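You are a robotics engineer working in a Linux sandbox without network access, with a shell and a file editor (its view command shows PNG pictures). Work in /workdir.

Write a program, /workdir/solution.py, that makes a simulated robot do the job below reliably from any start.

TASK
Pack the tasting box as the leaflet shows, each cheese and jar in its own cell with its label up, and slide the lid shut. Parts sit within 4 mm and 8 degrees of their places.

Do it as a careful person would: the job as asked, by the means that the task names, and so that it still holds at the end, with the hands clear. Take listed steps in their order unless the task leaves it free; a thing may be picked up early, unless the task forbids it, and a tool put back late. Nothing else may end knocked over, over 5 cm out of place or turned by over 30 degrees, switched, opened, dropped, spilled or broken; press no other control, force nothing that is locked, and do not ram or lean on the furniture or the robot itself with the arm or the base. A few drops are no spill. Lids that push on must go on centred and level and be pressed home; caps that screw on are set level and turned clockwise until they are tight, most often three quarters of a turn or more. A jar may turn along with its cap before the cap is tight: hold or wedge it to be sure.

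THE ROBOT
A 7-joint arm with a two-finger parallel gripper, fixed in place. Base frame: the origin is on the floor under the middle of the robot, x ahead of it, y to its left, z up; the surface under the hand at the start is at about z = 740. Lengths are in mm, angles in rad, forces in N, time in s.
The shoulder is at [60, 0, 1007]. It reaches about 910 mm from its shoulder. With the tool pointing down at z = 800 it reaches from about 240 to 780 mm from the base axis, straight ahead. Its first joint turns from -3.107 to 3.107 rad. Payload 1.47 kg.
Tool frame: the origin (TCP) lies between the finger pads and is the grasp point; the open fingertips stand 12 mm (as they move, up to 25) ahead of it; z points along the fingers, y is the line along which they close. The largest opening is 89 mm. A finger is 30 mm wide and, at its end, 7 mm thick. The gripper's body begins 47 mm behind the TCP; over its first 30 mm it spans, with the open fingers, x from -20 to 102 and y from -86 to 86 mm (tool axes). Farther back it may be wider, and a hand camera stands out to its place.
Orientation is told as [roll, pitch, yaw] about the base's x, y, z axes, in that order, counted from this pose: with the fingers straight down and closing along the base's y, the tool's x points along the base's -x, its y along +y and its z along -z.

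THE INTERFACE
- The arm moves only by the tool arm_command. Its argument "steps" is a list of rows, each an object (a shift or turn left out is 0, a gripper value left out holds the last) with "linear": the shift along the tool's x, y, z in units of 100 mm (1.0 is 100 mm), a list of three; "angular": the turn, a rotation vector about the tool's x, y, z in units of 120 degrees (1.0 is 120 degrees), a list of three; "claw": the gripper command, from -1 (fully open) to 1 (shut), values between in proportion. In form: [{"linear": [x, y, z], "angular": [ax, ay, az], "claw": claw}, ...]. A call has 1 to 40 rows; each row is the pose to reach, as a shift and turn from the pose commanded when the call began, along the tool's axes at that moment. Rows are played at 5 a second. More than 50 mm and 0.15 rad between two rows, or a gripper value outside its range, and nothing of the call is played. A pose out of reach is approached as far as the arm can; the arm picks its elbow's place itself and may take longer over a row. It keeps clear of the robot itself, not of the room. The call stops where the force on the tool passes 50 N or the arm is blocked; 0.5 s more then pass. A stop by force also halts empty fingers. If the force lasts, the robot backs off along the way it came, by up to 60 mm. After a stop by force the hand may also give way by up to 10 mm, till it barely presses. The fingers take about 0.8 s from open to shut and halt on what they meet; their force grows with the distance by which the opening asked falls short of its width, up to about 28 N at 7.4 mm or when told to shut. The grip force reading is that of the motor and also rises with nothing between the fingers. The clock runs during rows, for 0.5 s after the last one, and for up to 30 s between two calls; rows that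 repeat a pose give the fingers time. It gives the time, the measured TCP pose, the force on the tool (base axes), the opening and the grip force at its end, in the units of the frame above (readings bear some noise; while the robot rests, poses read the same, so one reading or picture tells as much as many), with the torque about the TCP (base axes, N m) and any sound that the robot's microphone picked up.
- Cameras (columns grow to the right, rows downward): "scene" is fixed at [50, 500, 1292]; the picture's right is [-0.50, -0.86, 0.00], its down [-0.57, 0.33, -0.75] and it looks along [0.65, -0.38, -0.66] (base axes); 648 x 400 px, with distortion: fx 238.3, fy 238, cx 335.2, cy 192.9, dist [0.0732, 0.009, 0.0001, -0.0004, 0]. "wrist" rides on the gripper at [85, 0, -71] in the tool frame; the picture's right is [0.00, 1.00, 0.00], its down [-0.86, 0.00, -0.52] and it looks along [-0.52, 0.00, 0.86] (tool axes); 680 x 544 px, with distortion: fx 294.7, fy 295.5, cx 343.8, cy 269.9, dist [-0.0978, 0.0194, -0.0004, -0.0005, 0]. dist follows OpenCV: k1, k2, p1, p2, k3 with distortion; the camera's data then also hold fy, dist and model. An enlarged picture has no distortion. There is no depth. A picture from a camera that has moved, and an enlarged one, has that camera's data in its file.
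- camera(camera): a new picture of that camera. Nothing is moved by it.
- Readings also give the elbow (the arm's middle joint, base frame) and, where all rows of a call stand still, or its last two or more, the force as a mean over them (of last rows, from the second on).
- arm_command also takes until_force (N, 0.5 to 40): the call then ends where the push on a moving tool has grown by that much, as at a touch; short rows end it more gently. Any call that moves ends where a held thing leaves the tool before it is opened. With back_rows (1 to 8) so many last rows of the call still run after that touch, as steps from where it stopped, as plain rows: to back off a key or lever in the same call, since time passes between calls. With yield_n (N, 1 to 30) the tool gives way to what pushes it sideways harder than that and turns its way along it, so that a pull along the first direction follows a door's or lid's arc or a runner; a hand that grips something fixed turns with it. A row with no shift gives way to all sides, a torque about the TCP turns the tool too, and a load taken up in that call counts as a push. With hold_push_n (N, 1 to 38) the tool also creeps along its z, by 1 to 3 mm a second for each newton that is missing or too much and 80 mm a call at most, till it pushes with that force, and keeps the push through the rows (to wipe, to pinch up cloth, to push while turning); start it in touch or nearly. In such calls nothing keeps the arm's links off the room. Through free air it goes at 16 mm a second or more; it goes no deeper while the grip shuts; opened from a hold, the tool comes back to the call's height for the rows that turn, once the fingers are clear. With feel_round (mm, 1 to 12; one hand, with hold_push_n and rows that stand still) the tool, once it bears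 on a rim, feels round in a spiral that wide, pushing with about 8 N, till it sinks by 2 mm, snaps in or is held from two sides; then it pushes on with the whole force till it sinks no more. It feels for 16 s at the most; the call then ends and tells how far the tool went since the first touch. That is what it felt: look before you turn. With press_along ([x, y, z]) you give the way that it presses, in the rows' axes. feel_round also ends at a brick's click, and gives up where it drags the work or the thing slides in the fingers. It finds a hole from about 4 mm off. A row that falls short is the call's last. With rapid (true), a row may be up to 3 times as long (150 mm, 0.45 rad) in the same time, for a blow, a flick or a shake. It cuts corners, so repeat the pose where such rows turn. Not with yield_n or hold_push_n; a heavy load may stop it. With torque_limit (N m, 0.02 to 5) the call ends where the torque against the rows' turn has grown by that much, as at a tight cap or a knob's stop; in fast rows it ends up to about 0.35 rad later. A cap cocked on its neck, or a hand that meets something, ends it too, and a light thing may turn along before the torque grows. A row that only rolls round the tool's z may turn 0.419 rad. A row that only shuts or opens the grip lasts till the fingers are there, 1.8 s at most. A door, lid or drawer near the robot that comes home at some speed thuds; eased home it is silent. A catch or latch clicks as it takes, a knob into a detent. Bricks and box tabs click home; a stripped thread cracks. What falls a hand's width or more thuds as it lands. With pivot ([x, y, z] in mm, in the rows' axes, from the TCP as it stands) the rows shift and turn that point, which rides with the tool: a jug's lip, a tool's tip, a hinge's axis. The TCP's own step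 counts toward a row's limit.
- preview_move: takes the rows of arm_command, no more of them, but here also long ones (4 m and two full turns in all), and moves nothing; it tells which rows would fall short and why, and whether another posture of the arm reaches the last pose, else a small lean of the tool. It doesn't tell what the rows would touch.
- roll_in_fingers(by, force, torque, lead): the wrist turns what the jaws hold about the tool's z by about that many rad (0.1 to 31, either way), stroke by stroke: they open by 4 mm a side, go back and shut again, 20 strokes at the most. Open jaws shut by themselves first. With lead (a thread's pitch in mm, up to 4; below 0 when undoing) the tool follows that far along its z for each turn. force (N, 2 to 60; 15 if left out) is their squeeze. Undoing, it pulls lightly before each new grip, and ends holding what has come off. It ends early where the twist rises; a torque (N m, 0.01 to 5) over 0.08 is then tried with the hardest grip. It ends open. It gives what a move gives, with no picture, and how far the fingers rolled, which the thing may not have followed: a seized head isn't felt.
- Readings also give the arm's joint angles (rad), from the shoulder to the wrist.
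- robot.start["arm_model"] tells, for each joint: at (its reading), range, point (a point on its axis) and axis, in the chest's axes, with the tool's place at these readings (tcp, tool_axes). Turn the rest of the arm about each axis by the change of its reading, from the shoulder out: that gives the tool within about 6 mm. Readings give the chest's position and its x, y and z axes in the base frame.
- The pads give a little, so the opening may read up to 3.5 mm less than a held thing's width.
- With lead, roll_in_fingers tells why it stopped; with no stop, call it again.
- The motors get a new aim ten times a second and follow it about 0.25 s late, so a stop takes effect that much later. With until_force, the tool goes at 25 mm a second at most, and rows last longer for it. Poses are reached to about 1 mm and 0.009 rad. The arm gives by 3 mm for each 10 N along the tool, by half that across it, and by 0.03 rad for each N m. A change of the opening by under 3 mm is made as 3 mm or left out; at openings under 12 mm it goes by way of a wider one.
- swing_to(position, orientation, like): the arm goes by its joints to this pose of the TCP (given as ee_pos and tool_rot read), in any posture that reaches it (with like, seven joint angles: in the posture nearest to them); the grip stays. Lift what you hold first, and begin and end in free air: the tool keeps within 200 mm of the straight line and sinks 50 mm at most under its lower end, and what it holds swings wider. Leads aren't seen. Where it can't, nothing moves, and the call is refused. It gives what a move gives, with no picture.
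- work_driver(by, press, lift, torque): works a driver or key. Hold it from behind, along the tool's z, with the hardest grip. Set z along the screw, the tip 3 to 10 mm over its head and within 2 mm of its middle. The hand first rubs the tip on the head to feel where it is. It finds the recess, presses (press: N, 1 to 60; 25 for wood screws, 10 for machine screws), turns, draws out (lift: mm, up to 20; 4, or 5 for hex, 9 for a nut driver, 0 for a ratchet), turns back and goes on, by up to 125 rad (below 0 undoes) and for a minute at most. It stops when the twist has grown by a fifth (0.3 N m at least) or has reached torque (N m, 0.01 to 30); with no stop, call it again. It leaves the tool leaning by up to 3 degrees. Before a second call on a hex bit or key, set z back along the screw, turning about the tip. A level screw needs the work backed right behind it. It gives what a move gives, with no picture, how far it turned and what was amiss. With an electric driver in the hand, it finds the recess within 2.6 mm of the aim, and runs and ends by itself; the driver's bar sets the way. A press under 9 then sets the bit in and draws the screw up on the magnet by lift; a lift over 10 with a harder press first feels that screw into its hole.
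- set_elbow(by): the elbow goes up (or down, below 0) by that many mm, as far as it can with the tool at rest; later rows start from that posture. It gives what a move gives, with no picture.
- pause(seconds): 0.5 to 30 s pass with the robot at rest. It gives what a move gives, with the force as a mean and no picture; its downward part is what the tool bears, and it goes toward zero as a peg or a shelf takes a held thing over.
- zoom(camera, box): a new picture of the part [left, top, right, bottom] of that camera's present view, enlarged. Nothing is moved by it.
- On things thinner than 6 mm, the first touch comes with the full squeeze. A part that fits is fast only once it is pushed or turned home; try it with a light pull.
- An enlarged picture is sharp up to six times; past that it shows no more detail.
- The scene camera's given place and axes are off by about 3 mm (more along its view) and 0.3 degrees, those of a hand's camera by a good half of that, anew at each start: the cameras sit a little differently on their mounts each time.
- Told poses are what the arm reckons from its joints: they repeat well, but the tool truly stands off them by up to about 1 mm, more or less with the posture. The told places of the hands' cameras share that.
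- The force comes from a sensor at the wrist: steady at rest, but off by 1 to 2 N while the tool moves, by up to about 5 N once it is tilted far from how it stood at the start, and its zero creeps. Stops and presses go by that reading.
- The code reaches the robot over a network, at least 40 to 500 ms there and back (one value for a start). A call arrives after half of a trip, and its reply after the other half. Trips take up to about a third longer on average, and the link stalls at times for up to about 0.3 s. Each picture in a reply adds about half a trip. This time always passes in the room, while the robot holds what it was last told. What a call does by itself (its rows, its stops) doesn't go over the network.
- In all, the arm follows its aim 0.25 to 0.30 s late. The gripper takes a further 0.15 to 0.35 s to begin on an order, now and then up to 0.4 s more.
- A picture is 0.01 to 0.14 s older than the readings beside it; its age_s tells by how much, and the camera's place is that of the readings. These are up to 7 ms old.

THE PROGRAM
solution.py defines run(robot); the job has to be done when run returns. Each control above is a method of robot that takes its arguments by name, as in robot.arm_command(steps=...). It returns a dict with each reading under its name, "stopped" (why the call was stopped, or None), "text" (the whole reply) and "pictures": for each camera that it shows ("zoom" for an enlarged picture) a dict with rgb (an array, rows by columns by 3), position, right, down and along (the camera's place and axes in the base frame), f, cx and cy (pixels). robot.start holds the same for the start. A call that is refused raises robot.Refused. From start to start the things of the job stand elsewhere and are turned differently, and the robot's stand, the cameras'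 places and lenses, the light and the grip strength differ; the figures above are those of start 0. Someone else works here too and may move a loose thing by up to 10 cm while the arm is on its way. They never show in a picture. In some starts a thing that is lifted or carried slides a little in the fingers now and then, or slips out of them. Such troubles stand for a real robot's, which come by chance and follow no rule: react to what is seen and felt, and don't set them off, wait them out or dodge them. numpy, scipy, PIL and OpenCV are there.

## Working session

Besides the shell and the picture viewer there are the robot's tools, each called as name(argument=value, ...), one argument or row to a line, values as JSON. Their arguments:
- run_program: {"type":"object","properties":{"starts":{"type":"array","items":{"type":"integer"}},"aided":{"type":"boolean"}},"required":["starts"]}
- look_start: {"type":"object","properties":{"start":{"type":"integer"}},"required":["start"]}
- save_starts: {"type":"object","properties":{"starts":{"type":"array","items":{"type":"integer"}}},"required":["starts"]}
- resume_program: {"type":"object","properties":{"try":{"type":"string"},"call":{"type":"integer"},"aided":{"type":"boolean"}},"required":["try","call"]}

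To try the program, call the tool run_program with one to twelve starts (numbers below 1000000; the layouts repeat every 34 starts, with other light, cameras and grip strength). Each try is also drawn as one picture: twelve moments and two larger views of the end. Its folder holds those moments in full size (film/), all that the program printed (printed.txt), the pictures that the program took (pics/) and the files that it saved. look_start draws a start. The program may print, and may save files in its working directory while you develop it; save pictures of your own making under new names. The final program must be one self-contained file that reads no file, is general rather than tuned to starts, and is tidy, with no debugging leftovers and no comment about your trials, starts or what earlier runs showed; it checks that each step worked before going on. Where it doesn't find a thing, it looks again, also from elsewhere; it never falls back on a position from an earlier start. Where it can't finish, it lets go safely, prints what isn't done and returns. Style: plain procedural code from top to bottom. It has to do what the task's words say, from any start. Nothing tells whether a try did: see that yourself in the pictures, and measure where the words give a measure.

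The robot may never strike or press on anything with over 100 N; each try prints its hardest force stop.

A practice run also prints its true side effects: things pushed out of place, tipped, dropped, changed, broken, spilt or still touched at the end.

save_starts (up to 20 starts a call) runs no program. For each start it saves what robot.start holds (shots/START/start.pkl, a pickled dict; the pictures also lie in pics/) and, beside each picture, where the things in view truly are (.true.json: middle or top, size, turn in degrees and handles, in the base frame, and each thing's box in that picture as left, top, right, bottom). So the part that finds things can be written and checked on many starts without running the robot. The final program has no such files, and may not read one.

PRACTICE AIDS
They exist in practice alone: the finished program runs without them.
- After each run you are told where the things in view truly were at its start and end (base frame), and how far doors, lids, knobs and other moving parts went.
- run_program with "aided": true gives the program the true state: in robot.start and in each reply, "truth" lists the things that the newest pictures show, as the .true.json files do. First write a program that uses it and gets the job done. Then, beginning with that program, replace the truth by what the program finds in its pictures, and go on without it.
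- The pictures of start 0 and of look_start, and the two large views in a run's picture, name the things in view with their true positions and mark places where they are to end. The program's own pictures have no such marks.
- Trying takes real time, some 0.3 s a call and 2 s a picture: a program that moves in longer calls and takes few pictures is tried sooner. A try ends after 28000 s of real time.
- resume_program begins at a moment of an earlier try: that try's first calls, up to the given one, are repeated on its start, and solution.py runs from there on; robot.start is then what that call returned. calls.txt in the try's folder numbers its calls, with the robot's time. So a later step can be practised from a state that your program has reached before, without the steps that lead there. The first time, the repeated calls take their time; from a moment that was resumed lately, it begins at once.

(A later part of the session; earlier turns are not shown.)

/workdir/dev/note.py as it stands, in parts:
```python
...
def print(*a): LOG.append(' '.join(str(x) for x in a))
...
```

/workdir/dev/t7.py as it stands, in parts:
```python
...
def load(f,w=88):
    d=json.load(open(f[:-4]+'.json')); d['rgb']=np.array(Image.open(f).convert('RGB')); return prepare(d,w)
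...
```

```bash
cd /workdir; cat dev/parts/d_look.py
```

```text
# ---------------------------------------------------------------- looking

def photo():
    return prepare(call("camera", camera="wrist")["pictures"]["wrist"], opening())


def photo_of(name):
    """A wrist picture, enlarged to take in a thing and a margin round it."""
    lens = rig["lens"]
    local = apply(inv(tool() @ rig["mount"]) @ world[name], corners(grown(SHAPES[name]["hull"], 12)))
    ideal = (local[:, :2] / np.maximum(local[:, 2:], 10)).clip(-1.4, 1.4)
    bent = ideal * (1 + lens["dist"][0] * np.sum(ideal ** 2, axis=1, keepdims=True))
    pixels, size = bent * lens["f"] + (lens["cx"], lens["cy"]), np.array(lens["rgb"].shape[1::-1])
    half = max(np.max(np.ptp(pixels, axis=0) / size) * 0.5 + 0.02, 0.1) * size
    if half[0] > 0.42 * size[0]:
        return photo()
    middle = np.clip((pixels.min(0) + pixels.max(0)) / 2, half, size - half)
    box = [int(round(v)) for v in (*(middle - half), *(middle + half))]
    return prepare(call("zoom", camera="wrist", box=box)["pictures"]["zoom"], opening())


def survey_view(bearing, radius):
    travel(from_polar([radius, bearing, 1200, 0, 0, -0.49]))
    return without([photo()], [rig["held"]])[0]


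def table_at(pics, bearing):
    """Whether the pictures show table within reach at this bearing."""
    grid = np.array([[from_polar([r, bearing + b, 0, 0, 0, 0])[:2, 3] for r in range(350, 800, 15)]
                     for b in np.linspace(-0.1, 0.1, 9)])
    return mean_map(pics, grid, "table", 0, 0.3).mean() > 0.25


def survey(attempt=0):
    """Pictures from high above, over all of the table that the arm can reach; each attempt looks from elsewhere."""
    first, radius = polar(tool())[1] + 0.27 * attempt, 370 + 40 * attempt
    pics = [survey_view(first, radius)]
    for way in 1, -1:
        bearing = first + 0.55 * way
        while abs(bearing) < 2.6 and table_at(pics, bearing + 0.05 * way):
            pics.append(survey_view(bearing, radius))
            bearing += 0.55 * way
    return pics


def table_middle(pics):
    grid = map_grid(SHOULDER, 900)[::8, ::8]
    table = grid[mean_map(pics, grid, "table", 0) > 0.5]
    if len(table) == 0:
        raise RuntimeError("no table is in sight")
    return table.mean(0)


def look_round(needed):
    """Find anew whatever lies about on the table, until the needed things are among it."""
    for attempt in range(3):
        pics, found = survey(attempt), []
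        for name in sorted(["box", "leaflet", "lid", *PLAN], key=lambda name: name in rig["lost"]):
            if name in rig["packed"] or name in world and in_box(name) and name not in needed:
                continue
            pose, quality = find(without(pics, found), name, table_middle(pics), 750)
            if name == "box" and name in world:
                pose, quality = max((pose, quality - 0.1), fit(without(pics, rig["packed"]), name, world[name], ON_TABLE),
                                    key=lambda result: result[1])
            note(f"found {name} {quality:.2f}", pose) if quality < 0.45 else 0
            if quality > (0.27 if name in needed else 0.5):
                found.append(name)
                put(name, pose)
        missing = [name for name in needed if name not in found]
        if not missing:
            rig["survey"] = without(pics, ["box"])
            return
    raise RuntimeError("not to be seen: " + ", ".join(missing))


def put(name, pose):
    """Note where a thing is; what has been packed goes along with the box."""
    if name == "box":
        for part in rig["packed"]:
            world[part] = pose @ inv(world["box"]) @ world[part]
    world[name] = pose


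def spot(name, pics):
    """Measure a thing in these pictures; gives whether they show it about where it was."""
    if name in GOODS and fallen(name, world[name]):
        pose, quality = fit_fallen(pics, name, [world[name]])
    else:
        hidden = [*rig["packed"], rig["held"]] if name == "box" else []
        pose, quality = fit(without(pics, hidden), name, world[name], freedom_at(name, world[name]))
        if "cheese" in name:
            pose = along_stripe(pics[-1], pose)
    note(f"spot {name} q {quality:.2f} moved {apart(pose, world[name]):.1f}", pose) if quality < 0.6 or apart(pose, world[name]) > 2.5 else 0
    if quality > 0.45:
        put(name, pose)
    return quality > 0.45


def search_nearby(name):
    """Look round a thing's last place, in the box as well; gives whether it was found."""
    pics, middle = look_about(name), middle_of(name, world[name])[:2]
    others = [other for other in world if other != name]
    if name != "box" and gap_to("box", middle_of(name, world[name])) < 100:
        spot("box", without(pics, ["lid"] * (name != "lid")))
    if name == "box":
        fits = [find(without(pics, set(others) - set(rig["packed"])), name, middle, 300)]
    elif name in GOODS:
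        fits = [find(without(pics, others), name, middle, 300)]
        if fits[0][1] < 0.7:
            fits.append(find_in_box(without(pics, set(others) & set(GOODS)), name))
    else:
        fits = [find_plate(without(pics, set(others) - {"box"}), name, middle)]
    pose, quality = best_of(fits)
    note(f"nearby {name} q {quality:.2f}", pose)
    if quality > 0.45:
        put(name, pose)
    return quality > 0.45


def find_again(name):
    """Look for a thing that isn't where it was: nearby first, then all over the table."""
    rig["lost"].add(name)
    if not search_nearby(name):
        look_round([name])
        search_nearby(name)
    rig["lost"].discard(name)


def views_of(name, height):
    """Upright poses above a thing that the arm can take, the last joint's turn rising."""
    radius, bearing = polar(shift(*middle_of(name, world[name])) @ DOWN)[:2]
    poses = [from_polar([np.clip(radius, 280, 620), bearing, TABLE + height, twist, 0, 0])
             for twist in np.linspace(-2.4, 2.4, 13)]
    return [pose for pose in poses if clearance(apply(pose, hand_points(FULL_OPEN))) > 25] or views_of(name, height + 40)


def views_all_round(name, height):
    poses = views_of(name, height)
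    poses = [poses[k] for k in np.unique(np.linspace(0, len(poses) - 1, 4).round().astype(int))]
    return poses[::-1] if polar(tool())[3] > 0 else poses


def look_about(name):
    """Pictures from several sides of the place where a thing was last."""
    pics = []
    if not rig["held"]:
        grip(FULL_OPEN)
    for pose in views_all_round(name, 210):
        travel(pose)
        pics.append(photo())
    return without(pics, [rig["held"]])


def view_box():
    """Measure the box from above, finding it again if need be. Gives the picture."""
    for _ in range(5):
        travel(min(views_of("box", 215), key=lambda pose: angle_between(pose, tool())))
        before, pic = world["box"], photo_of("box")
        if not spot("box", [pic]):
            find_again("box")
        elif apart(before, world["box"]) < 8:
            return pic
    raise RuntimeError("the box can't be measured")


def check_open_end(pic):
    """Turn the box's frame round if the picture shows its low end at the other side."""
    ways = [fit([pic], "box", world["box"] @ turn(z=flip), LOOSE, (4, 2, 1.2))[1] for flip in (0, np.pi)]
    note(f"ends {ways[0]:.2f} {ways[1]:.2f}") if ways[0] < ways[1] + 0.08 else 0
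    if ways[1] > ways[0]:
        world["box"] = world["box"] @ turn(z=np.pi)


def sight_box_all_round():
    """The box's corners as the camera sees them from four sides; None if the box moved meanwhile."""
    check_open_end(view_box())
    sightings = []
    for pose in views_all_round("box", 250):
        travel(pose)
        before, pic = world["box"], photo_of("box")
        if not spot("box", [pic]) or apart(before, world["box"]) > 7:
            return None
        free, _ = fit([pic], "box", world["box"], LOOSE, (4, 2, 1.2))
        sightings.append((pic["told"], apply(inv(eye(pic)) @ free, corners(SHAPES["box"]["hull"]))))
    return sightings


def calibrate():
    """Learn how the wrist camera really sits on its mount."""
    sightings = sight_box_all_round() or sight_box_all_round() or sight_box_all_round()
    if not sightings:
        raise RuntimeError("the box can't be measured from all sides")

    def errors(x):
        mount, box = nudged(np.eye(4), x[:6]), nudged(world["box"], x[6:])
        target = apply(box, corners(SHAPES["box"]["hull"]))
        misses = [(apply(told @ mount, seen) - target).ravel() for told, seen in sightings]
        return np.concatenate([*misses, x / [1.5, 1.5, 1.5, 0.002, 0.002, 0.002, 9, 9, 0.2, 0.002, 0.002, 0.1]])

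    world["box"][2, 3] = TABLE
    result = least_squares(errors, np.zeros(12), x_scale=[1, 1, 1, 0.01, 0.01, 0.01] * 2)
    note(f"calibrated {result.x[:3].round(1).tolist()} rms {np.std(result.fun[:-12]):.2f} n {len(sightings)}")
    rig["mount error"] = nudged(np.eye(4), result.x[:6])
    world["box"] = nudged(world["box"], result.x[6:] * (1, 1, 0, 0, 0, 1))


def room_map():
    """A grid over the table and each cell's distance from all that is neither bare table nor the box."""
    grid = map_grid(world["box"][:2, 3], 660)
    points = np.dstack([grid, np.full(grid.shape[:2], TABLE + 10)])
    maps, from_box = class_maps(rig["survey"], grid, "table", 0), gap_to("box", points)
    bare = np.nan_to_num(maps).max(0) > 0.3
    bare |= ~np.isfinite(maps).any(0) & (from_box < 80)
    bare = cv2.morphologyEx(cv2.medianBlur(bare.astype(np.uint8), 3), cv2.MORPH_OPEN, np.ones((7, 7), np.uint8))
    for name in world:
        if name not in ("box", rig["held"], *rig["packed"]):
            bare[gap_to(name, points) < 2] = 0
    bare[from_box < 8] = 1
    return grid, cv2.distanceTransform(np.pad(bare, 1), cv2.DIST_L2, 5)[1:-1, 1:-1] * CELL


def room_at(room, points):
    grid, distances = room
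    cells = ((points[..., :2] - grid[0, 0]) / CELL).round().astype(int).clip(0, len(grid) - 1)
    return distances[cells[..., 1], cells[..., 0]]
```

```bash
cd /workdir; cat dev/parts/e_take.py dev/parts/f_box.py
```

```text
# ---------------------------------------------------------------- choosing a grasp

def grip_width(name):
    if name in GOODS:
        return FLATS if "cheese" in name else 43.6
    return {"box": 8.0, "lid": 16.0}.get(name, 4.0)


def in_box(name):
    return name != "box" and gap_to("box", middle_of(name, world[name])) < 0


def approach_opening(name, width):
    if name in DIVIDERS and fallen(name, world[name]):
        return max(width + 10, 28)
    return width + (6 if in_box(name) else 16)


def hold_at(tips, width, lean=0.0):
    """The tool pose that has the fingertips at this pose; a lean above 0 lifts the camera."""
    return tips @ turn(y=lean) @ DOWN @ shift(z=-finger_tip(width))


def round_yaws(name):
    """The directions from which a cheese or jar can be gripped."""
    top = world[name][:3, 2]
    if abs(top[2]) < 0.97:
        return np.arctan2(top[1], top[0]) + np.array([0, np.pi])
    if "cheese" in name and top[2] > 0:
        return yaw_of(world[name]) + np.arange(8) * np.pi / 4 + np.pi / 8
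    return yaw_of(world["box"]) + np.arange(24) * np.pi / 12


def round_grasps(name, leans, yaws):
    """Grasps of a cheese or jar round its middle."""
    seats = [inv(world[name]) @ flat_pose(*middle_of(name, world[name]), yaw) for yaw in yaws]
    return [hold_at(seat @ shift(-4 * np.sin(lean), 0, -4 * np.cos(lean)), grip_width(name), lean)
            for lean in leans for seat in seats]


def grasps(name, leans=np.arange(0, 0.9, 0.1), aside=0.0):
    """The usual ways to hold a thing: tool poses in its own frame."""
    if name in GOODS:
        return round_grasps(name, leans, round_yaws(name))
    if name == "lid":
        seats, level, rise = [flat_pose(HANDLE_X, aside, 0, yaw) for yaw in (np.pi / 2, -np.pi / 2)], 6.5, 16
    elif name == "box":
        walls = [shift(x, y) for x in (0, -60, 60) for y in (66, -66)] + [flat_pose(-96, 0, 0, np.pi / 2)]
        seats, level, rise = [wall @ turn(z=yaw) for wall in walls for yaw in (0, np.pi)], 50.5, 16
    else:
        seats, level, rise = [turn(z=yaw) @ shift(x) for yaw in (np.pi / 2, -np.pi / 2) for x in (22, -22)], 16.0, 10
    return [hold_at(seat @ shift(z=level + rise * abs(np.sin(lean))), grip_width(name), lean)
            for lean in leans for seat in seats]


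def hand_tilt(pose):
    return tilt_of(pose @ DOWN)


def best_grasp(name, holds, width=None, least=-1.0, suits=lambda hold: True):
    """The most upright of these grasps that is within reach and has room for the fingers; None if none has."""
    points = hand_points(approach_opening(name, width or grip_width(name)))
    best = (-np.inf, None)
    for hold in sorted(holds, key=lambda hold: hand_tilt(world[name] @ hold)):
        pose = world[name] @ hold
        if hand_tilt(pose) > 1.2 or 3 * 12 - 100 * hand_tilt(pose) < best[0]:
            break
        if min(reach_margin(pose), reach_margin(raised(pose, 60))) < 0 or apply(pose, points)[:, 2].min() < TABLE:
            continue
        if any(apart(pose, other) < 3 and angle_between(pose, other) < 0.08 for other in rig["blocked"]):
            continue
        room = min(clearance(apply(pose @ shift(z=-back), points), [name], True) for back in (0, 12, 25, 50, 110))
        score = 3 * min(room, 12) - 100 * hand_tilt(pose) - 60 * (not suits(hold)) - 2 * abs(polar(pose)[3])
        if room > least and score > best[0]:
            best = (score, hold)
    return best[1]


def first_found(options):
    return next((option for option in options if option is not None), None)


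# ---------------------------------------------------------------- taking hold and letting go

def look_before_grasp(name, hold):
    """Measure a thing from over its grasp; gives whether it is about where the grasp was planned."""
    planned, pics = world[name], []
    if opening() < 80:
        grip(FULL_OPEN)
    for height in {"box": (140,), "lid": (170, 70)}.get(name, (100,)):
        goal = world[name] @ hold
        if hand_tilt(goal) > 0.9:
            goal = upright(*goal[:3, 3], split_lean(goal)[1])
        travel(above(goal @ shift(z=-height), 0))
        pics.append(photo_of(name))
        if not spot(name, pics):
            find_again(name)
            return False
        if apart(planned, world[name]) > 15 or angle_between(planned, world[name]) > 0.2:
            return False
    return True


def still_between_fingers(name):
    pics = without([photo()], rig["packed"] if name == "box" else [])
    pose, quality = fit(pics, name, world[name], freedom_at(name, world[name]), (6, 3, 1.5))
    note(f"between {name} q {quality:.2f}", inv(world[name]) @ pose) if quality < 0.5 or apart(pose, world[name]) > 3 else 0
    return quality > 0.3 and apart(pose, world[name]) < 5


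def reach_down(name, hold, wide):
    """Come down round a thing with open fingers; gives whether it is between them."""
    goal = world[name] @ hold
    near = goal @ shift(z=-46 if in_box(name) or hand_tilt(goal) > 0.9 else -28)
    if hand_tilt(goal) > 0.9:
        grip(wide)
        travel(near)
    line(near, 20, 3, width=wide)
    settle(near)
    if line(goal, 5, until_force=5) and apart(tool(), goal) > 2:
        rig["blocked"].append(goal)
        return False
    return fallen(name, world[name]) or still_between_fingers(name)


def back_off():
    route([tool() @ shift(z=-30), above(tool() @ shift(z=-30), 50)], 15)


def take(name, plan, width=None):
    """Grip a thing with the grasp that plan() gives, again if it has moved; gives False if there is no grasp."""
    width = width or grip_width(name)
    for _ in range(10):
        hold = plan()
        if hold is None:
            return False
        note(f"take {name} {polar(world[name] @ hold).round(2).tolist()}")
        if not look_before_grasp(name, hold):
            continue
        wide = approach_opening(name, width)
        if reach_down(name, hold, wide):
            grip(width - 7.5 if name in GOODS else 0)
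            if abs(opening() - width) < (5 if name in GOODS else 2.2):
                if name in GOODS:
                    grip(min(opening() - 2.2, width - 1.5))  # firm enough; a harder squeeze would flip it if it slipped
                off = inv(world[name] @ hold) @ tool()  # the pads square the thing up, except along their faces
                hold = hold @ shift(off[0, 3], 0, off[2, 3]) @ turn(y=rotvec(off)[1])
                rig.update({"held": name, "in hand": inv(hold), "aim": tool(), "blocked": []})
                return True
            note("bad grip")
            grip(wide)
        note(f"missed {name}")
        back_off()
    return False


def lift(by):
    """Raise what has been gripped; gives whether it is still held."""
    route([raised(rig["aim"], 4), raised(rig["aim"], 10), raised(rig["aim"], 30), above(rig["aim"], by)], 14, 0)
    return still_held()


def still_held():
    """Whether the fingers still hold their thing; if not, it is taken to lie below them."""
    name = rig["held"]
    if name and (opening() < 1.8 or rig["now"]["finger_force"] < 1.5):
        note(f"LOST {name}", tool() @ rig["in hand"])
        world[name], rig["held"] = flat_pose(*held_pose()[:2, 3], TABLE, yaw_of(held_pose())), None
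        rig["lost"].add(name)
    return rig["held"] is not None


def tool_for(pose):
    """The tool pose that puts the held thing at this pose."""
    return pose @ inv(rig["in hand"])


def held_pose():
    return tool() @ rig["in hand"]


def let_go(rests_at, rise=70):
    """Open the fingers a little and draw the hand up and away."""
    name, rig["held"], width = rig["held"], None, opening()
    put(name, rests_at)
    if "cheese" in name and in_box(name):
        grip(width + 1)  # it slides to the floor between the pads
    grip(width + (10 if name not in GOODS else 6 if in_box(name) else 14))
    clear = raised(rig["aim"], 15) @ shift(z=-18)
    route([raised(rig["aim"], 4), clear, above(clear, rise - 33)], 14, 2)


def set_down(place):
    """Carry the held thing to a place and lower it till it rests; gives whether it was let go there."""
    goal = tool_for(place)
    travel(raised(goal, 56))
    if still_held():
        line(raised(goal, 16), 12, 0)
        line(raised(goal, -3), 3, until_force=3)
    if not still_held():
        return False
    note("set down", inv(place) @ held_pose())
    let_go(place)
    return True


def table_places(name, attitude):
    """Poses of the held thing in this attitude on bare spots of the table, the nearest and handiest first."""
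    room, shape = room_map(), SHAPES[name]
    points = apply(attitude, outer_points(name))
    attitude = shift(*-points.mean(0)[:2], -points[:, 2].min()) @ attitude
    spots = np.dstack([room[0], np.full(room[0].shape[:2], TABLE)])[::6, ::6].reshape(-1, 3)
    radius = np.hypot(*(spots[:, :2] - SHOULDER[:2]).T)
    free = np.minimum(room_at(room, spots), gap_to("box", spots)) - np.hypot(*shape["hull"][1:4:2])
    cost = np.linalg.norm(spots - held_pose()[:3, 3], axis=1) - 4 * np.minimum(free, 40)
    for k in np.argsort(cost):
        if free[k] > 15 and 320 < radius[k] < 650:
            places = [flat_pose(*spots[k], yaw) @ attitude for yaw in np.arange(24) * np.pi / 12]
            outward = unit(spots[k, :2] - SHOULDER[:2])
            yield from sorted(places, key=lambda pose: -pose[:2, 2] @ outward if abs(pose[2, 2]) < 0.7
                              else abs(polar(tool_for(pose))[3]))[:9]


def set_on_table(attitude=np.eye(4)):
    """Put the held thing down where the hand can take it again; goods that aren't upright yet need room for that."""
    name, points = rig["held"], hand_points(opening() + 14)
    for place in itertools.islice(table_places(name, attitude), 4000):
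        poses = [tool_for(place), raised(tool_for(place), 60)]
        if name in GOODS and fallen(name, place):
            top = place[:2, 2] if abs(place[2, 2]) < 0.7 else place[:2, 3] - SHOULDER[:2]
            tips = flat_pose(*middle_of(name, place), np.arctan2(-top[1], -top[0]))
            poses.append(hold_at(tips, grip_width(name), RIGHTING_LEAN))
        if all(reach_margin(pose) > 10 for pose in poses) and all(clearance(apply(pose, points), [name]) > 12 for pose in poses):
            set_down(place)
            if tilt_of(place) > 0.1:
                rig["lost"].add(name)
            return
    raise RuntimeError(f"there is no room to set down the {name}")


# ---------------------------------------------------------------- making room round the box

def stances(name):
    """The two ways for the upright hand to stand over a part's place, seen from the place.

    At a corner cell the fingers close across its diagonal and stand off towards the middle of the box.
    """
    if "cheese" not in name:
        return [turn(z=yaw) for yaw in (np.pi / 2, -np.pi / 2)]
    inward = np.arctan2(*-np.sign(PLAN[name][::-1]))
    return [turn(z=inward) @ shift(OFF_CENTRE) @ turn(z=flip) for flip in (0, np.pi)]


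def spare(poses):
    """How much room the hand has to spare at these poses, against its reach and the leaflet."""
    reach = min(reach_margin(pose) for pose in poses)
    if reach < 0:
        return reach
    points = hand_points(60)
    return min(reach, min(gap_to("leaflet", apply(pose, points)).min() for pose in poses) - 6)


def cell_spare(box, name, stance):
    return spare([box @ shift(*PLAN[name], z) @ stance @ DOWN for z in (60, 140)])


def best_stance(name):
    return max(stances(name), key=lambda stance: min(cell_spare(world["box"], name, stance), 20)
               - abs(polar(world["box"] @ stance @ DOWN)[3]))


def runway_spare(box, yaw):
    """The same for the way of the lid's handle, from outside to shut."""
    poses = [box @ upright(x, y, z, yaw) for x, y, z in ((290, 12, 80), (290, 12, 115), (190, 0, 80), (85, 0, 80), (60, 0, 150))]
    lid = apply(box, surface_points((-125, 300, -80, 85, 50, 90), 30))
    return min(spare(poses), gap_to("leaflet", lid).min() + 10)


def box_suits(box, for_lid, margin):
    if for_lid:
        return any(runway_spare(box, yaw) > margin for yaw in (np.pi / 2, -np.pi / 2))
    return all(any(cell_spare(box, name, stance) > margin for stance in stances(name)) for name in reversed(PLAN))


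def plan_drag(room, for_lid, margin):
    """The least move over bare table that brings the box to a suitable place: a grasp and the box's poses on the way."""
    start, rim = world["box"], surface_points((-100, 100, -70, 70, 0, 0), 9)
    rim = rim[(np.abs(rim[:, 0]) == 100) | (np.abs(rim[:, 1]) == 70)]
    holds = [hold for hold in grasps("box", [0]) if spare([start @ hold, raised(start @ hold, 40)]) > 0]
    moves = itertools.product(range(-320, 321, 20), range(-320, 321, 20), np.radians(range(-180, 181, 10)))
    for x, y, yaw in sorted(moves, key=lambda move: np.hypot(*move[:2]) + 110 * abs(move[2])):
        goal = nudged(start, (x, y, 0, 0, 0, yaw))
        if room_at(room, apply(goal, rim)).min() < 12 or not box_suits(goal, for_lid, margin):
            continue
        for corner in (0.5, 0.5), (1, 0), (0, 1):
            shares = np.vstack([np.linspace((0, 0), corner, 30), np.linspace(corner, (1, 1), 30)])
            way = [nudged(start, (a * x, a * y, 0, 0, 0, b * yaw)) for a, b in shares]
            if all(room_at(room, apply(pose, rim)).min() > 4 for pose in way):
                for hold in holds:
                    if spare([pose @ hold for pose in way[::-3]]) > 0:
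                        return hold, way[::-3][::-1]
    return None


def make_room(for_lid):
    """Draw the box along the table by a wall, if the arm can't reach its cells or slide its lid where it stands."""
    for _ in range(4):
        if box_suits(world["box"], for_lid, 4):
            return
        look_round(["box"])
        rig["survey"] += without([view_box()], ["box"])
        room, start = room_map(), world["box"]
        plan = plan_drag(room, for_lid, 25) or plan_drag(room, for_lid, 8)
        if plan is None:
            break
        hold, way = plan
        note("drag", inv(start) @ way[-1])
        if not take("box", lambda: hold):
            break
        if apart(start, world["box"]) < 8:
            route([raised(tool_for(pose), 0.7) for pose in way], 8, 2)
        let_go(flat_pose(*held_pose()[:2, 3], TABLE, yaw_of(held_pose())))
        view_box()
    if not box_suits(world["box"], for_lid, 0):
        raise RuntimeError("the box can't be brought to where there is room to work")
```

```bash
cd /workdir; cat dev/parts/g_pack.py dev/parts/h_lid.py dev/parts/z_run.py
```

```text
# ---------------------------------------------------------------- packing

def place_of(name):
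    return world["box"] @ shift(*PLAN[name], FLOOR)


def seat_yaw(name):
    """The held part's yaw in the box that leaves the hand the most room."""
    if name in DIVIDERS:
        points = hand_points(14)
        seats = {yaw: tool_for(place_of(name) @ turn(z=yaw)) for yaw in (0, np.pi)}
        return max(seats, key=lambda yaw: min(spare([seats[yaw], raised(seats[yaw], 75)]), 20)
                   + 3 * min(gap_to("box", apply(seats[yaw], points), True).min(), 2) - abs(polar(seats[yaw])[3]))
    stance = best_stance(name)
    if "cheese" in name:
        stance = min(stances(name), key=lambda stance: abs(inv(stance @ DOWN)[0, 3] - rig["in hand"][0, 3]))
    return yaw_of(stance) - split_lean(inv(rig["in hand"]))[1]


def box_stands(pic):
    """Measure the box; gives whether it is still where it was."""
    before = world["box"]
    return spot("box", [pic]) and apart(before, world["box"]) < 5 and angle_between(before, world["box"]) < 0.05


def hover(name):
    """Bring the held part over its place; gives its yaw in the box, or None if it has to be fetched anew."""
    for _ in range(5):
        yaw = seat_yaw(name)
        goal = tool_for(raised(place_of(name), 78) @ turn(z=yaw))
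        if spare([goal, raised(goal, -78)]) < -8:
            break
        travel(goal)
        if not still_held():
            return None
        if box_stands(photo()):
            return yaw
        view_box()
        if not still_held():
            return None
    set_on_table()
    return None


def height_in_box():
    return held_pose()[2, 3] - TABLE - FLOOR


def lower_divider(name, yaw, attempt):
    """Askew between the walls, then straight and down into its slot; gives whether it got far enough to let go.

    As it straightens it centres the loose box on itself, so only the slot's place along the box has to be aimed at.
    """
    seat = place_of(name) @ turn(z=yaw)
    settle(tool_for(seat @ flat_pose(0, 0, 70, 0.42)))
    if line(tool_for(seat @ flat_pose(0, 0, 44, 0.42)), 5, 0, until_force=4):
        return False
    line(tool_for(raised(seat, 42)), 4)
    if not spot("box", [photo()]):
        return False
    aside = (0, 1.3, -1.3)[attempt % 3]
    seat = place_of(name) @ shift(aside, (inv(place_of(name)) @ held_pose())[1, 3]) @ turn(z=yaw)
    settle(tool_for(raised(seat, 41)))
    line(tool_for(raised(seat, -1.5)), 3, until_force=8)
    note("divider down", inv(place_of(name)) @ held_pose())
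    return still_held() and height_in_box() < 27


def lower_goods(name, yaw):
    """Down to the floor of its cell, or till the fingertips reach the dividers; gives whether it may be let go.

    A cheese then slides the last bit down between the opening pads.
    """
    seat = place_of(name) @ turn(z=yaw)
    tips = apply(tool_for(seat), (0, 0, finger_tip(opening())))[2] - TABLE
    height = max(WEB_TOP + 0.8 - tips, -0.3)
    settle(tool_for(raised(seat, 68)))
    line(tool_for(raised(seat, height)), 5, until_force=4)
    note("goods down", inv(place_of(name)) @ held_pose())
    return still_held() and height_in_box() < height + 12


def press_divider(name, yaw):
    """Press a divider home with the fingertips; gives whether it ends level with the long one."""
    top = world["box"] @ upright(*PLAN[name], WEB_TOP + finger_tip(0), yaw)
    line(raised(top, 45), 15, 3, width=0)
    line(raised(top, -3), 4, until_force=12)
    note("pressed", inv(top) @ tool())
    level = tool()[2, 3] < top[2, 3] + 1.5
    line(raised(top, 75), 15, 2, width=40)
    return level


def deliver(name):
    """Put the held part in its place, or back on the table if it won't go in."""
    for attempt in range(6 if name in DIVIDERS else 2):
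        yaw = hover(name)
        if yaw is None:
            return
        if lower_divider(name, yaw, attempt) if name in DIVIDERS else lower_goods(name, yaw):
            proud, hand_yaw = height_in_box() > 1.5, split_lean(inv(world["box"]) @ tool())[1]
            let_go(place_of(name) @ turn(z=yaw), 60 if name in GOODS else 85)
            if name in DIVIDERS and proud:
                press_divider(name, hand_yaw)
            return
        if not still_held():
            return
        line(raised(rig["aim"], max(78 - height_in_box(), 0)), 8)
    if still_held():
        set_on_table()


def misplaced_by(name, pic):
    """How far a part sits from its place, as a share of what is allowed; None if it doesn't show there."""
    start = place_of(name) @ turn(z=yaw_of(inv(world["box"]) @ world[name]))
    pose, quality = fit([pic], name, start, freedom_at(name, start))
    off = inv(place_of(name)) @ pose
    note(f"sits {name} q {quality:.2f}", off)
    if quality < 0.45:
        return None
    world[name] = pose
    if name in GOODS:
        return np.hypot(*off[:2, 3]) / 4
    return max(abs(off[0, 3]) / 4, abs(wrap(2 * yaw_of(off))) / np.radians(16))


def packing_grasp(name):
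    """The grasp with which a part goes into the box; goods are held square by their tops."""
    if name in DIVIDERS:
        return best_grasp(name, grasps(name))
    if fallen(name, world[name]):
        return None
    level = 33.5 if "jar" in name else WEB_TOP - FLOOR + 0.8 if in_box(name) else 28.0
    yaws = np.arange(8) * np.pi / 4 + np.pi / 8 if "cheese" in name else round_yaws(name) - yaw_of(world[name])
    along = -inv(best_stance(name))[0, 3]

    def grasp(offsets, least):
        seats = [turn(z=yaw) @ shift(offset, 0, level) for yaw in yaws for offset in offsets]
        return best_grasp(name, [hold_at(seat, grip_width(name)) for seat in seats], least=least)

    choices = [([along], 0.5)]
    if in_box(name):  # near a wall the fingers have to stand farther off
        choices += [([far, -far], 0.5) for far in (9, 13, 16)] + [([16, -16], -2)]
    return first_found(grasp(*choice) for choice in choices)


def righting_grasp(name):
    """A grasp of a fallen cheese or jar from which a turn of the wrist brings its top end up."""
    yaws = [yaw for yaw in round_yaws(name) if world[name][:2, 2] @ (np.cos(yaw), np.sin(yaw)) < 0.5]
    return best_grasp(name, round_grasps(name, [RIGHTING_LEAN], yaws)) if fallen(name, world[name]) else None


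def fetch(name):
    """Lift a part for packing; gives False if it first had to be turned over or moved to a better spot."""
    if take(name, lambda: packing_grasp(name)):
        return lift(76 if in_box(name) else 58)
    look_round([] if in_box(name) else [name])
    righting = name in GOODS and take(name, lambda: righting_grasp(name))
    if not righting and packing_grasp(name) is not None:
        return False
    if not righting and not take(name, lambda: best_grasp(name, grasps(name))):
        raise RuntimeError(f"there is no way to grip the {name}")
    attitude = tool() @ turn(y=RIGHTING_TURN * righting) @ rig["in hand"]
    if lift(76 if in_box(name) else 58):
        set_on_table(attitude)
    return False


def sits_off(name):
    """Find out where a part has got to; gives how far that is from its place, as a share of what is allowed."""
    error = None
    if apart(world[name], place_of(name)) < 12:
        pic = photo()
        error = misplaced_by(name, pic) if spot("box", [pic]) else None
        if error is None or error > 0.7:
            error = misplaced_by(name, view_box())
    elif name not in rig["lost"]:
        return np.inf
    if error is None:
        rig["lost"].add(name)
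        find_again(name)
    return np.inf if error is None else error


def pack(name):
    """Put one part in its place and see that it sits there."""
    for attempt in range(14):
        if not in_box(name):
            make_room(False)
        if fetch(name):
            deliver(name)
        if sits_off(name) < (0.7 if attempt < 3 else 0.9):
            rig["packed"].append(name)
            return
    raise RuntimeError(f"the {name} doesn't stay in its place")


def check_packing():
    """Look over all the goods; gives those that are out of place."""
    pic = view_box()
    return [name for name in GOODS if (misplaced_by(name, pic) or 9) > 1]


# ---------------------------------------------------------------- the lid

def runway_hold():
    """The upright grasp of the lid with which the hand has the most room to slide it in."""
    return max(grasps("lid", [0]), key=lambda hold: runway_spare(world["box"], split_lean(hold)[1]))


def rim_pose(hold):
    """Where the lid can lie askew on the box's rim, set down with this grasp and taken up for sliding."""
    for yaw in 0.2, -0.2, 0.7, -0.7, 1.2, -1.2:
        pose = world["box"] @ flat_pose(-25, 0, RIM, yaw)
        hands = [raised(pose @ grasp, up) for grasp in (hold, runway_hold()) for up in (0, 40)]
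        if spare(hands) > 0 and gap_to("leaflet", apply(pose, surface_points(SHAPES["lid"]["hull"], 20))).min() > 8:
            return pose
    return None


def lay_on_rim():
    """Lay the held lid on the box, where it lies level and can be gripped true."""
    for _ in range(5):
        pose = rim_pose(inv(rig["in hand"]))
        if pose is None:
            break
        before = world["box"]
        travel(tool_for(raised(pose, 30)))
        if not still_held():
            return
        if spot("box", [photo()]) and apart(before, world["box"]) < 8:
            pose = world["box"] @ inv(before) @ pose
            line(tool_for(raised(pose, 10)), 8, 0)
            line(tool_for(raised(pose, -3)), 2, until_force=3)
            note("laid", inv(pose) @ held_pose())
            if still_held():
                let_go(pose)
            return
        find_again("box")
    set_on_table()


def on_rim():
    lid = inv(world["box"]) @ world["lid"]
    return np.hypot(*lid[:2, 3]) < 70 and abs(lid[2, 3] - RIM) < 4 and tilt_of(lid) < 0.04


def nose_at(x, y, z, yaw=0.0, pitch=0.0):
    """The tool pose that puts the middle of the lid's front edge here in the box."""
    return tool_for(world["box"] @ flat_pose(x, y, z, yaw) @ turn(-0.7 * pitch, pitch) @ shift(95.5))


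def feel():
    """The push against the lid's nose, and the moment with which the nose is held down."""
    reply = call("pause", seconds=1.0)
    return np.array([np.dot(reply["wrist_force"], world["box"][:3, 0]), -np.dot(reply["wrist_torque"], world["box"][:3, 1])])


def start_lid():
    """Lead the lid's nose into the grooves, one corner ahead of the other; gives whether it is in."""
    dip, askew = -0.006, 0.087
    route([raised(rig["aim"], 9), nose_at(99.5, -7, RIM + 9, askew, dip)], 16, 2)
    settle(rig["aim"])
    note("nose", inv(world["box"]) @ held_pose() @ shift(-95.5))
    free = feel()
    route([nose_at(99.5, -7, SILL + 3, askew, dip)], 4, 0)
    route([nose_at(99.5, -7, SILL - 1.8, askew, dip), nose_at(99.5, 0, SILL - 1.8, askew, dip)], 2, 0)
    route([nose_at(96, 0, SILL - 1.8, askew, dip), nose_at(88, 0, SILL - 1.5, 0, dip)], 1.2, 0)
    line(nose_at(76, 0, SILL - 0.5, 0, dip), 3)
    pushed = (feel() - free)[0]
    line(nose_at(76, 0, SILL + 6), 2)
    held_down = (feel() - free)[1]
    note(f"entry push {pushed:.2f} held down {held_down:.3f}")
    return still_held() and pushed < 1.5 and held_down > 0.04


def slide_home():
    line(nose_at(70, 0, SILL + 0.5), 3, 0)
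    line(nose_at(-84, 0, SILL + 0.5), 8, 0)
    line(nose_at(LID_HOME - 95.5 - 2, 0, SILL + 0.5), 1.5, 2)
    let_go(world["box"] @ shift(LID_HOME, 0, SILL))


def lid_gap():
    """How far the lid stands open; None if it doesn't show in the grooves."""
    pic = view_box()
    pose, quality = fit([pic], "handle", world["box"] @ shift(LID_HOME, 0, SILL), ON_TABLE)
    lid = inv(world["box"]) @ pose
    note(f"lid q {quality:.2f}", lid)
    if quality < 0.3 or abs(lid[1, 3]) > 2.5:
        return None
    world["lid"] = pose
    return lid[0, 3] - LID_HOME


def pressing_pose():
    """A tool pose that puts the shut fingertips on top of the lid, as near its middle as the arm can reach."""
    spots = [(x, 0, 5) for x in (0, -30, 30, -60)] + [(HANDLE_X, y, HANDLE[5]) for y in (0, 35, -35)]
    for point, lean in itertools.product(apply(world["lid"], spots), np.arange(0, 0.65, 0.1)):
        bearing = polar(shift(*point) @ DOWN)[1]
        pose = hold_at(flat_pose(*point[:2], point[2] + 16 * np.sin(lean), bearing + np.pi), 0, lean)
        if min(reach_margin(raised(pose, height)) for height in (-15, 40)) > 0:
            return pose
    raise RuntimeError("the lid is out of reach")


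def draw_lid_nearer():
    """Press on a lid that can't be gripped where it lies, and draw it over the table towards the arm's easy reach."""
    look_round(["lid"])
    pose, room = pressing_pose(), room_map()
    table = cv2.convexHull(room[0][room[1] > 25].astype(np.float32))
    outline = apply(world["lid"], surface_points((-95, 95, -65, 65, 5, 5), 16))

    def merit(step):
        moved = outline + step
        inside = cv2.pointPolygonTest(table, moved.mean(0)[:2].tolist(), True)
        return (2 * min(inside, 40) + 4 * min(clearance(moved, ["lid"]), 15)
                - abs(polar(shift(*step) @ world["lid"] @ shift(HANDLE_X) @ DOWN)[0] - 480))

    step = max(circle(70, 0, 36), key=merit)
    note(f"draw {step.round()} {polar(pose).round(2)}")
    grip(0)
    travel(raised(pose, 40))
    line(raised(pose, -15), 5, until_force=3)
    line(shift(*step) @ rig["aim"], 5, hold_push_n=6, press_along=(-tool()[2, :3]).tolist())
    note("drawn")
    rig["aim"] = tool()
    line(above(tool(), 60), 15)
    world["lid"] = shift(*step) @ world["lid"]
    grip(FULL_OPEN)
    find_again("lid")


def handle_grasp():
    return first_found(best_grasp("lid", grasps("lid", np.arange(0, 0.65, 0.1), aside), suits=lambda hold: rim_pose(hold) is not None)
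                       for aside in (0, 25, -25))


def shut_lid():
    for _ in range(12):
        if not on_rim():
            make_room(True)
            if not take("lid", handle_grasp):
                draw_lid_nearer()
            elif lift(70):
                lay_on_rim()
            continue
        pic = photo_of("lid")
        if not spot("box", without([pic], ["lid"])):
            note("box not seen under lid")
        take("lid", runway_hold)
        if not on_rim():
            lay_on_rim()
        elif start_lid():
            slide_home()
            gap = lid_gap()
            if gap is not None and gap < 2:
                return
            raise RuntimeError("lid not shut")
        elif rig["held"]:
            route([nose_at(76, 0, SILL + 0.5), nose_at(118, 0, SILL + 0.5), nose_at(118, 0, RIM + 30)], 6)
            lay_on_rim()
    raise RuntimeError("the lid doesn't go into its grooves")


# ---------------------------------------------------------------- the job

def begin(robot):
    rig.clear()
    world.clear()
    rig.update(robot=robot, now=robot.start, lens=robot.start["pictures"]["wrist"], held=None, packed=[], lost=set(), blocked=[])
    rig.update({"aim": tool(), "mount": inv(tool()) @ told_camera(rig["lens"]), "mount error": np.eye(4)})
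    line(raised(tool(), max(TABLE + 410 - tool()[2, 3], 0)), 40, 0)


def run(robot):
    begin(robot)
    try:
        look_round(["box", "leaflet", "lid", *PLAN])
        calibrate()
        for name in PLAN:
            pack(name)
        amiss = check_packing()
        shut_lid()
        print("done", amiss)
    except (RuntimeError, robot.Refused) as trouble:
        print("FAILED", trouble)
        note("state")
        photo()
```

```bash
cd /workdir; cat dev/note.py dev/build.py dev/sub.py dev/l.sh dev/log.sh dev/pics.py dev/x11.py; ls runs
```

```text
import pickle
def note(t='',pose=None):
    r=rig['now']; print(f"[{r['clock']:.0f}]",t,'' if pose is None else (pose[:3,3].round(1).tolist(),np.degrees(Rotation.from_matrix(pose[:3,:3]).as_euler('xyz')).round(2).tolist()),'|F',*r['wrist_force'],'T',*r['wrist_torque'],'w',r['gripper_width'],r['finger_force'],(r['stopped'] or '')[:60],[l for l in r['text'].split('\n') if 'sound' in l or 'hear' in l] or '')

_print=print
LOG=[]
def print(*a): LOG.append(' '.join(str(x) for x in a))
_run=run
def run(robot):
    try: _run(robot)
    except Exception:
        import traceback; LOG.append('CRASH '+traceback.format_exc()[-900:])
    open('log.txt','w').write('\n'.join(LOG)+'\n')
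    _print(*[l.split('|F')[0][:900 if 'CRASH' in l else 110] for l in LOG if any(k in l for k in('LOST','FAILED','done','CRASH','Not done'))],sep='\n')
import sys,glob
s=''.join(open(f).read() for f in sorted(glob.glob('/workdir/dev/parts/*.py')))
for f in sys.argv[1:]: s+='\n\n'+open(f).read()
open('/workdir/solution.py','w').write(s); compile(s,'s','exec')
def sub(f,a,b,c=1):
    p='/workdir/dev/parts/'+f+'.py'; s=open(p).read(); assert a in s,(f,a); open(p,'w').write(s.replace(a,b,c))
def redo(f,name,new):
    """replace a top-level function"""
    import re
    p='/workdir/dev/parts/'+f+'.py'; s=open(p).read()
    m=re.search(r'^def '+name+r'\(.*?(?=^\S|\Z)',s[:],re.S|re.M) 
    i=s.index('def '+name+'('); m=re.search(r'\n\n\n(?=\S)|\n\Z',s[i:]); j=i+m.start()
    if new.strip(): s=s[:i]+new.strip('\n')+s[j:]
    else: s=s[:i].rstrip('\n')+s[j:]
    open(p,'w').write(s)
#!/bin/bash
/workdir/dev/log.sh $1 '.' ${3:-125} | grep -v "^\[[0-9]*\] stop touch" | grep -v "spot box q 0.[789]" | grep -v "sits .* q 0.[5-9].*(\[-\?[01]\.[0-9], -\?[01]\." | grep -v "goods down (\[-\?0\.[0-9], -\?0" | grep -E "${2:-.}"
#!/bin/bash
# log.sh RUN [grep pattern]
sed 's/|F.*//; s/stopped in row \([0-9]*\): the force on the tool changed.*/touch row \1/' /workdir/runs/$1/log.txt | grep -E "${2:-.}" | cut -c1-${3:-150}
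import glob,sys
def pics(run):
    """[(call, time, file)]"""
    fs=sorted(f for f in glob.glob(f'/workdir/runs/{run}/pics/*.png') if '/000_' not in f)
    fs.sort(key=lambda f:int(f.split('/')[-1].split('_')[0]))
    cs=[l.split() for l in open(f'/workdir/runs/{run}/calls.txt') if l.split()[-1] in('camera','zoom')]
    cs=cs[len(cs)-len(fs):]
    return [(int(c[0]),float(c[1]),f) for c,f in zip(cs,fs)]
def at(run,t): return min(pics(run),key=lambda p:abs(p[1]-t))[2]
if __name__=='__main__':
    # pics.py RUN l,t,r,b cols width t1 t2 ...
    from PIL import Image, ImageDraw
    run=sys.argv[1]; box=eval(sys.argv[2]); cols=int(sys.argv[3]); w=int(sys.argv[4]); ts=[float(t) for t in sys.argv[5:]]
    h=int(w*(box[3]-box[1])/(box[2]-box[0]))
    W=Image.new('RGB',(cols*w,h*((len(ts)+cols-1)//cols)))
    for k,t in enumerate(ts):
        f=at(run,t); im=Image.open(f).convert('RGB')
        if 'zoom' not in f: im=im.crop(box)
        im=im.resize((w,h),Image.LANCZOS); ImageDraw.Draw(im).text((3,3),f'{t:.0f} '+f.split('/')[-1],fill=(255,255,0)); W.paste(im,(w*(k%cols),h*(k//cols)))
    W.save('/workdir/dev/m.png')
def _run(robot):
    begin(robot)
    look_round(["box","leaflet","lid",*PLAN])
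    calibrate()
    rng=np.random.default_rng(int(abs(robot.start['ee_pos'][0])*10))
    data=[]
    def dropit(name,pose):
        goal=tool_for(pose); travel(goal)
        rig['held']=None; grip(opening()+12); world[name]=shift(*pose[:2,3],TABLE)
        raw=[]; grip(FULL_OPEN)
        for v in views_all_round(name,210):
            travel(v); r=call('camera',camera='wrist'); raw.append(r['pictures']['wrist'])
        data.append(dict(name=name,raw=raw,truth=r.get('truth'),world={k:v.copy() for k,v in world.items()},rig={k:rig[k] for k in('mount','mount error','table tones')},packed=list(rig['packed'])))
        pickle.dump(data,open('drops.pkl','wb'))
        t=[t for t in r['truth'] if name.split()[name in DIVIDERS] in t['name']]
        print('done',name,[(apply(inv(world['box']),x['centre']).round().astype(int).tolist(),x['tilt']) for x in t])
    pack(DIVIDERS[0]); pack(DIVIDERS[1])
    for name in list(PLAN)[2:]:
        if fetch(name) or fetch(name):
            dropit(name,raised(place_of(name),78)@shift(*rng.normal(0,9,2))@turn(z=seat_yaw(name)))
            world.pop(name)
002_start1
004_start0
005_start14
006_start6
007_start0
007_start1
007_start10
007_start11
007_start2
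007_start3
007_start4
007_start5
007_start6
007_start7
007_start8
007_start9
008_start20
009_start29
010_start29
011_start29
012_start29
013_start29
014_start29
014_start7
015_start3
015_start9
016_start3
016_start9
017_start29
017_start3
017_start7
017_start9
018_start3
018_start9
019_start0
019_start10
019_start2
019_start5
019_start6
019_start8
020_start0
020_start10
021_start1
021_start4
022_start0
022_start10
```

View /workdir/start0/pics/000_scene.png

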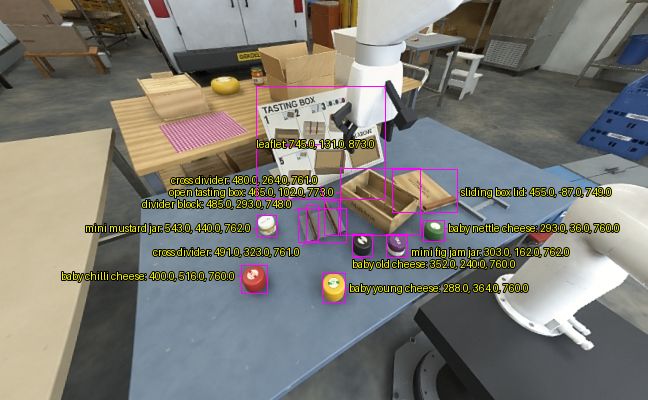

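```bash
cd /workdir; ls runs/019_start0 runs/019_start0/film; dev/l.sh 019_start0 | head -70; nproc
```

```text
runs/019_start0:
calls.txt
film
film.png
log.txt
pics
printed.txt
solution.py

runs/019_start0/film:
00_0s.png
01_48s.png
02_71s.png
03_98s.png
04_127s.png
05_167s.png
06_199s.png
07_246s.png
08_307s.png
09_380s.png
10_454s.png
11_541s.png
[22] found second divider 0.40 ([488.9, 316.4, 746.0], [0.0, 0.0, 79.03]) 
[65] calibrated [-0.3, -0.9, -0.7] rms 0.20 n 4  
[65] take first divider [511.01, 0.53, 786.56, -0.72, -0.0, -0.0]  
[80] between first divider q 0.83 ([0.9, -2.4, 0.0], [-0.0, -0.0, -0.3]) 
[108] divider down ([-0.5, 0.3, 13.0], [-0.01, -0.23, 0.01]) 
[118] pressed ([-0.1, -0.1, -0.0], [-0.0, 0.01, 0.0]) 
[120] take second divider [548.14, 0.61, 786.56, -0.8, 0.0, 0.0]  
[127] spot second divider q 1.00 moved 6.7 ([490.7, 322.8, 746.0], [0.0, 0.0, 79.45]) 
[166] divider down ([-0.2, -0.9, 0.2], [-0.18, -0.11, 0.0]) 
[170] take chilli cheese [606.74, 0.98, 784.06, 0.2, -0.0, -0.0]  
[176] take chilli cheese [608.72, 0.99, 784.06, -0.23, -0.0, -0.0]  
[209] take nettle cheese [244.54, 0.16, 784.07, 0.24, 0.0, 0.0]  
[244] take fig jar [292.41, 0.58, 796.96, -0.09, -0.0, 0.0]  
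[280] take young cheese [419.23, 1.01, 784.06, 0.17, 0.0, 0.0]  
[286] take young cheese [420.93, 1.02, 784.07, -0.25, 0.0, 0.0]  
[318] take old cheese [386.59, 0.68, 784.07, -0.28, -0.0, 0.0]  
[350] take mustard jar [651.32, 0.74, 796.96, 0.02, -0.0, 0.0]  
[387] sits fig jar q 1.00 ([0.5, 0.3, 0.0], [-0.0, 0.0, -118.54]) 
[423] drag ([-0.0, -0.0, 0.0], [-0.0, -0.02, -40.0]) 
[423] take box [422.89, 0.09, 815.2, 0.14, -0.0, 0.0]  
[448] take lid [317.29, -0.25, 772.19, -1.46, 0.0, -0.01]  
[464] between lid q 0.85 ([-0.4, -1.3, -1.5], [0.4, 0.85, -0.04]) 
[476] laid ([0.3, -0.1, 0.1], [0.11, 0.11, 0.26]) 
[480] take lid [362.49, 0.32, 837.48, 0.99, -0.0, 0.0]  
[509] nose ([99.5, -6.8, 75.8], [0.52, -0.17, 5.07]) 
[526] entry push 0.76 held down 0.129  
[541] lid q 0.96 ([3.8, -0.5, 54.0], [0.0, -0.0, -0.04]) 
done []
2
```

```bash
cd /workdir; python3 - <<'E'
import json,glob
f=glob.glob('shots/0/pics/*scene*.true.json')[0]
for t in json.load(open(f))[:14] if isinstance(json.load(open(f)),list) else json.load(open(f)).items(): print(str(t)[:260])
E
cat runs/019_start0/printed.txt | tail -20 | cut -c1-200; grep -h "LOST" runs/*/log.txt runs/*/printed.txt 2>/dev/null | cut -c1-120 | sort -u
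```

```text
('time_s', 0.0)
('things', [{'name': 'open tasting box', 'centre': [465.0, 102.0, 773.0], 'size': [200.0, 140.0, 66.0], 'yaw': -167.0, 'tilt': 0, 'foot_top_z': [740.0, 806.0], 'box': [340, 168, 420, 235]}, {'name': 'cross divider', 'centre': [491.0, 323.0, 761.0], 'size': [4.
done []
[125] LOST second divider ([240.4, -422.9, 823.6], [-0.06, 0.0, -7.32]) 
[125] LOST second divider ([240.4, -422.9, 823.6], [-0.06, 0.0, -7.32]) |F -0.4 -0.3 0.1 T 0.04 -0.06 0.0 w 0.0 19.4 sto
[219] LOST nettle cheese ([287.8, 412.1, 798.3], [0.11, -0.17, 10.14]) 
[219] LOST nettle cheese ([287.8, 412.1, 798.3], [0.11, -0.17, 10.14]) |F 0.0 -0.5 -0.6 T 0.07 -0.01 0.01 w 42.0 0.0 sto
[420] LOST old cheese ([345.8, 127.0, 813.9], [0.02, 0.05, -7.68]) 
[420] LOST old cheese ([345.8, 127.0, 813.9], [0.02, 0.05, -7.68]) |F -0.8 0.2 -0.1 T -0.01 -0.11 0.02 w 40.9 0.0 stoppe
[445] LOST nettle cheese ([457.8, 382.7, 800.3], [0.0, -0.0, 35.17]) 
[445] LOST nettle cheese ([457.8, 382.7, 800.3], [0.0, -0.0, 35.17]) |F 0.0 0.2 0.7 T -0.03 -0.01 0.01 w 45.1 0.0 stoppe
[631] LOST nettle cheese ([479.6, 207.1, 806.3], [0.19, 0.21, -15.87]) |F 0.0 -0.7 0.5 T 0.1 -0.01 0.0 w 42.9 0.1 stoppe
```

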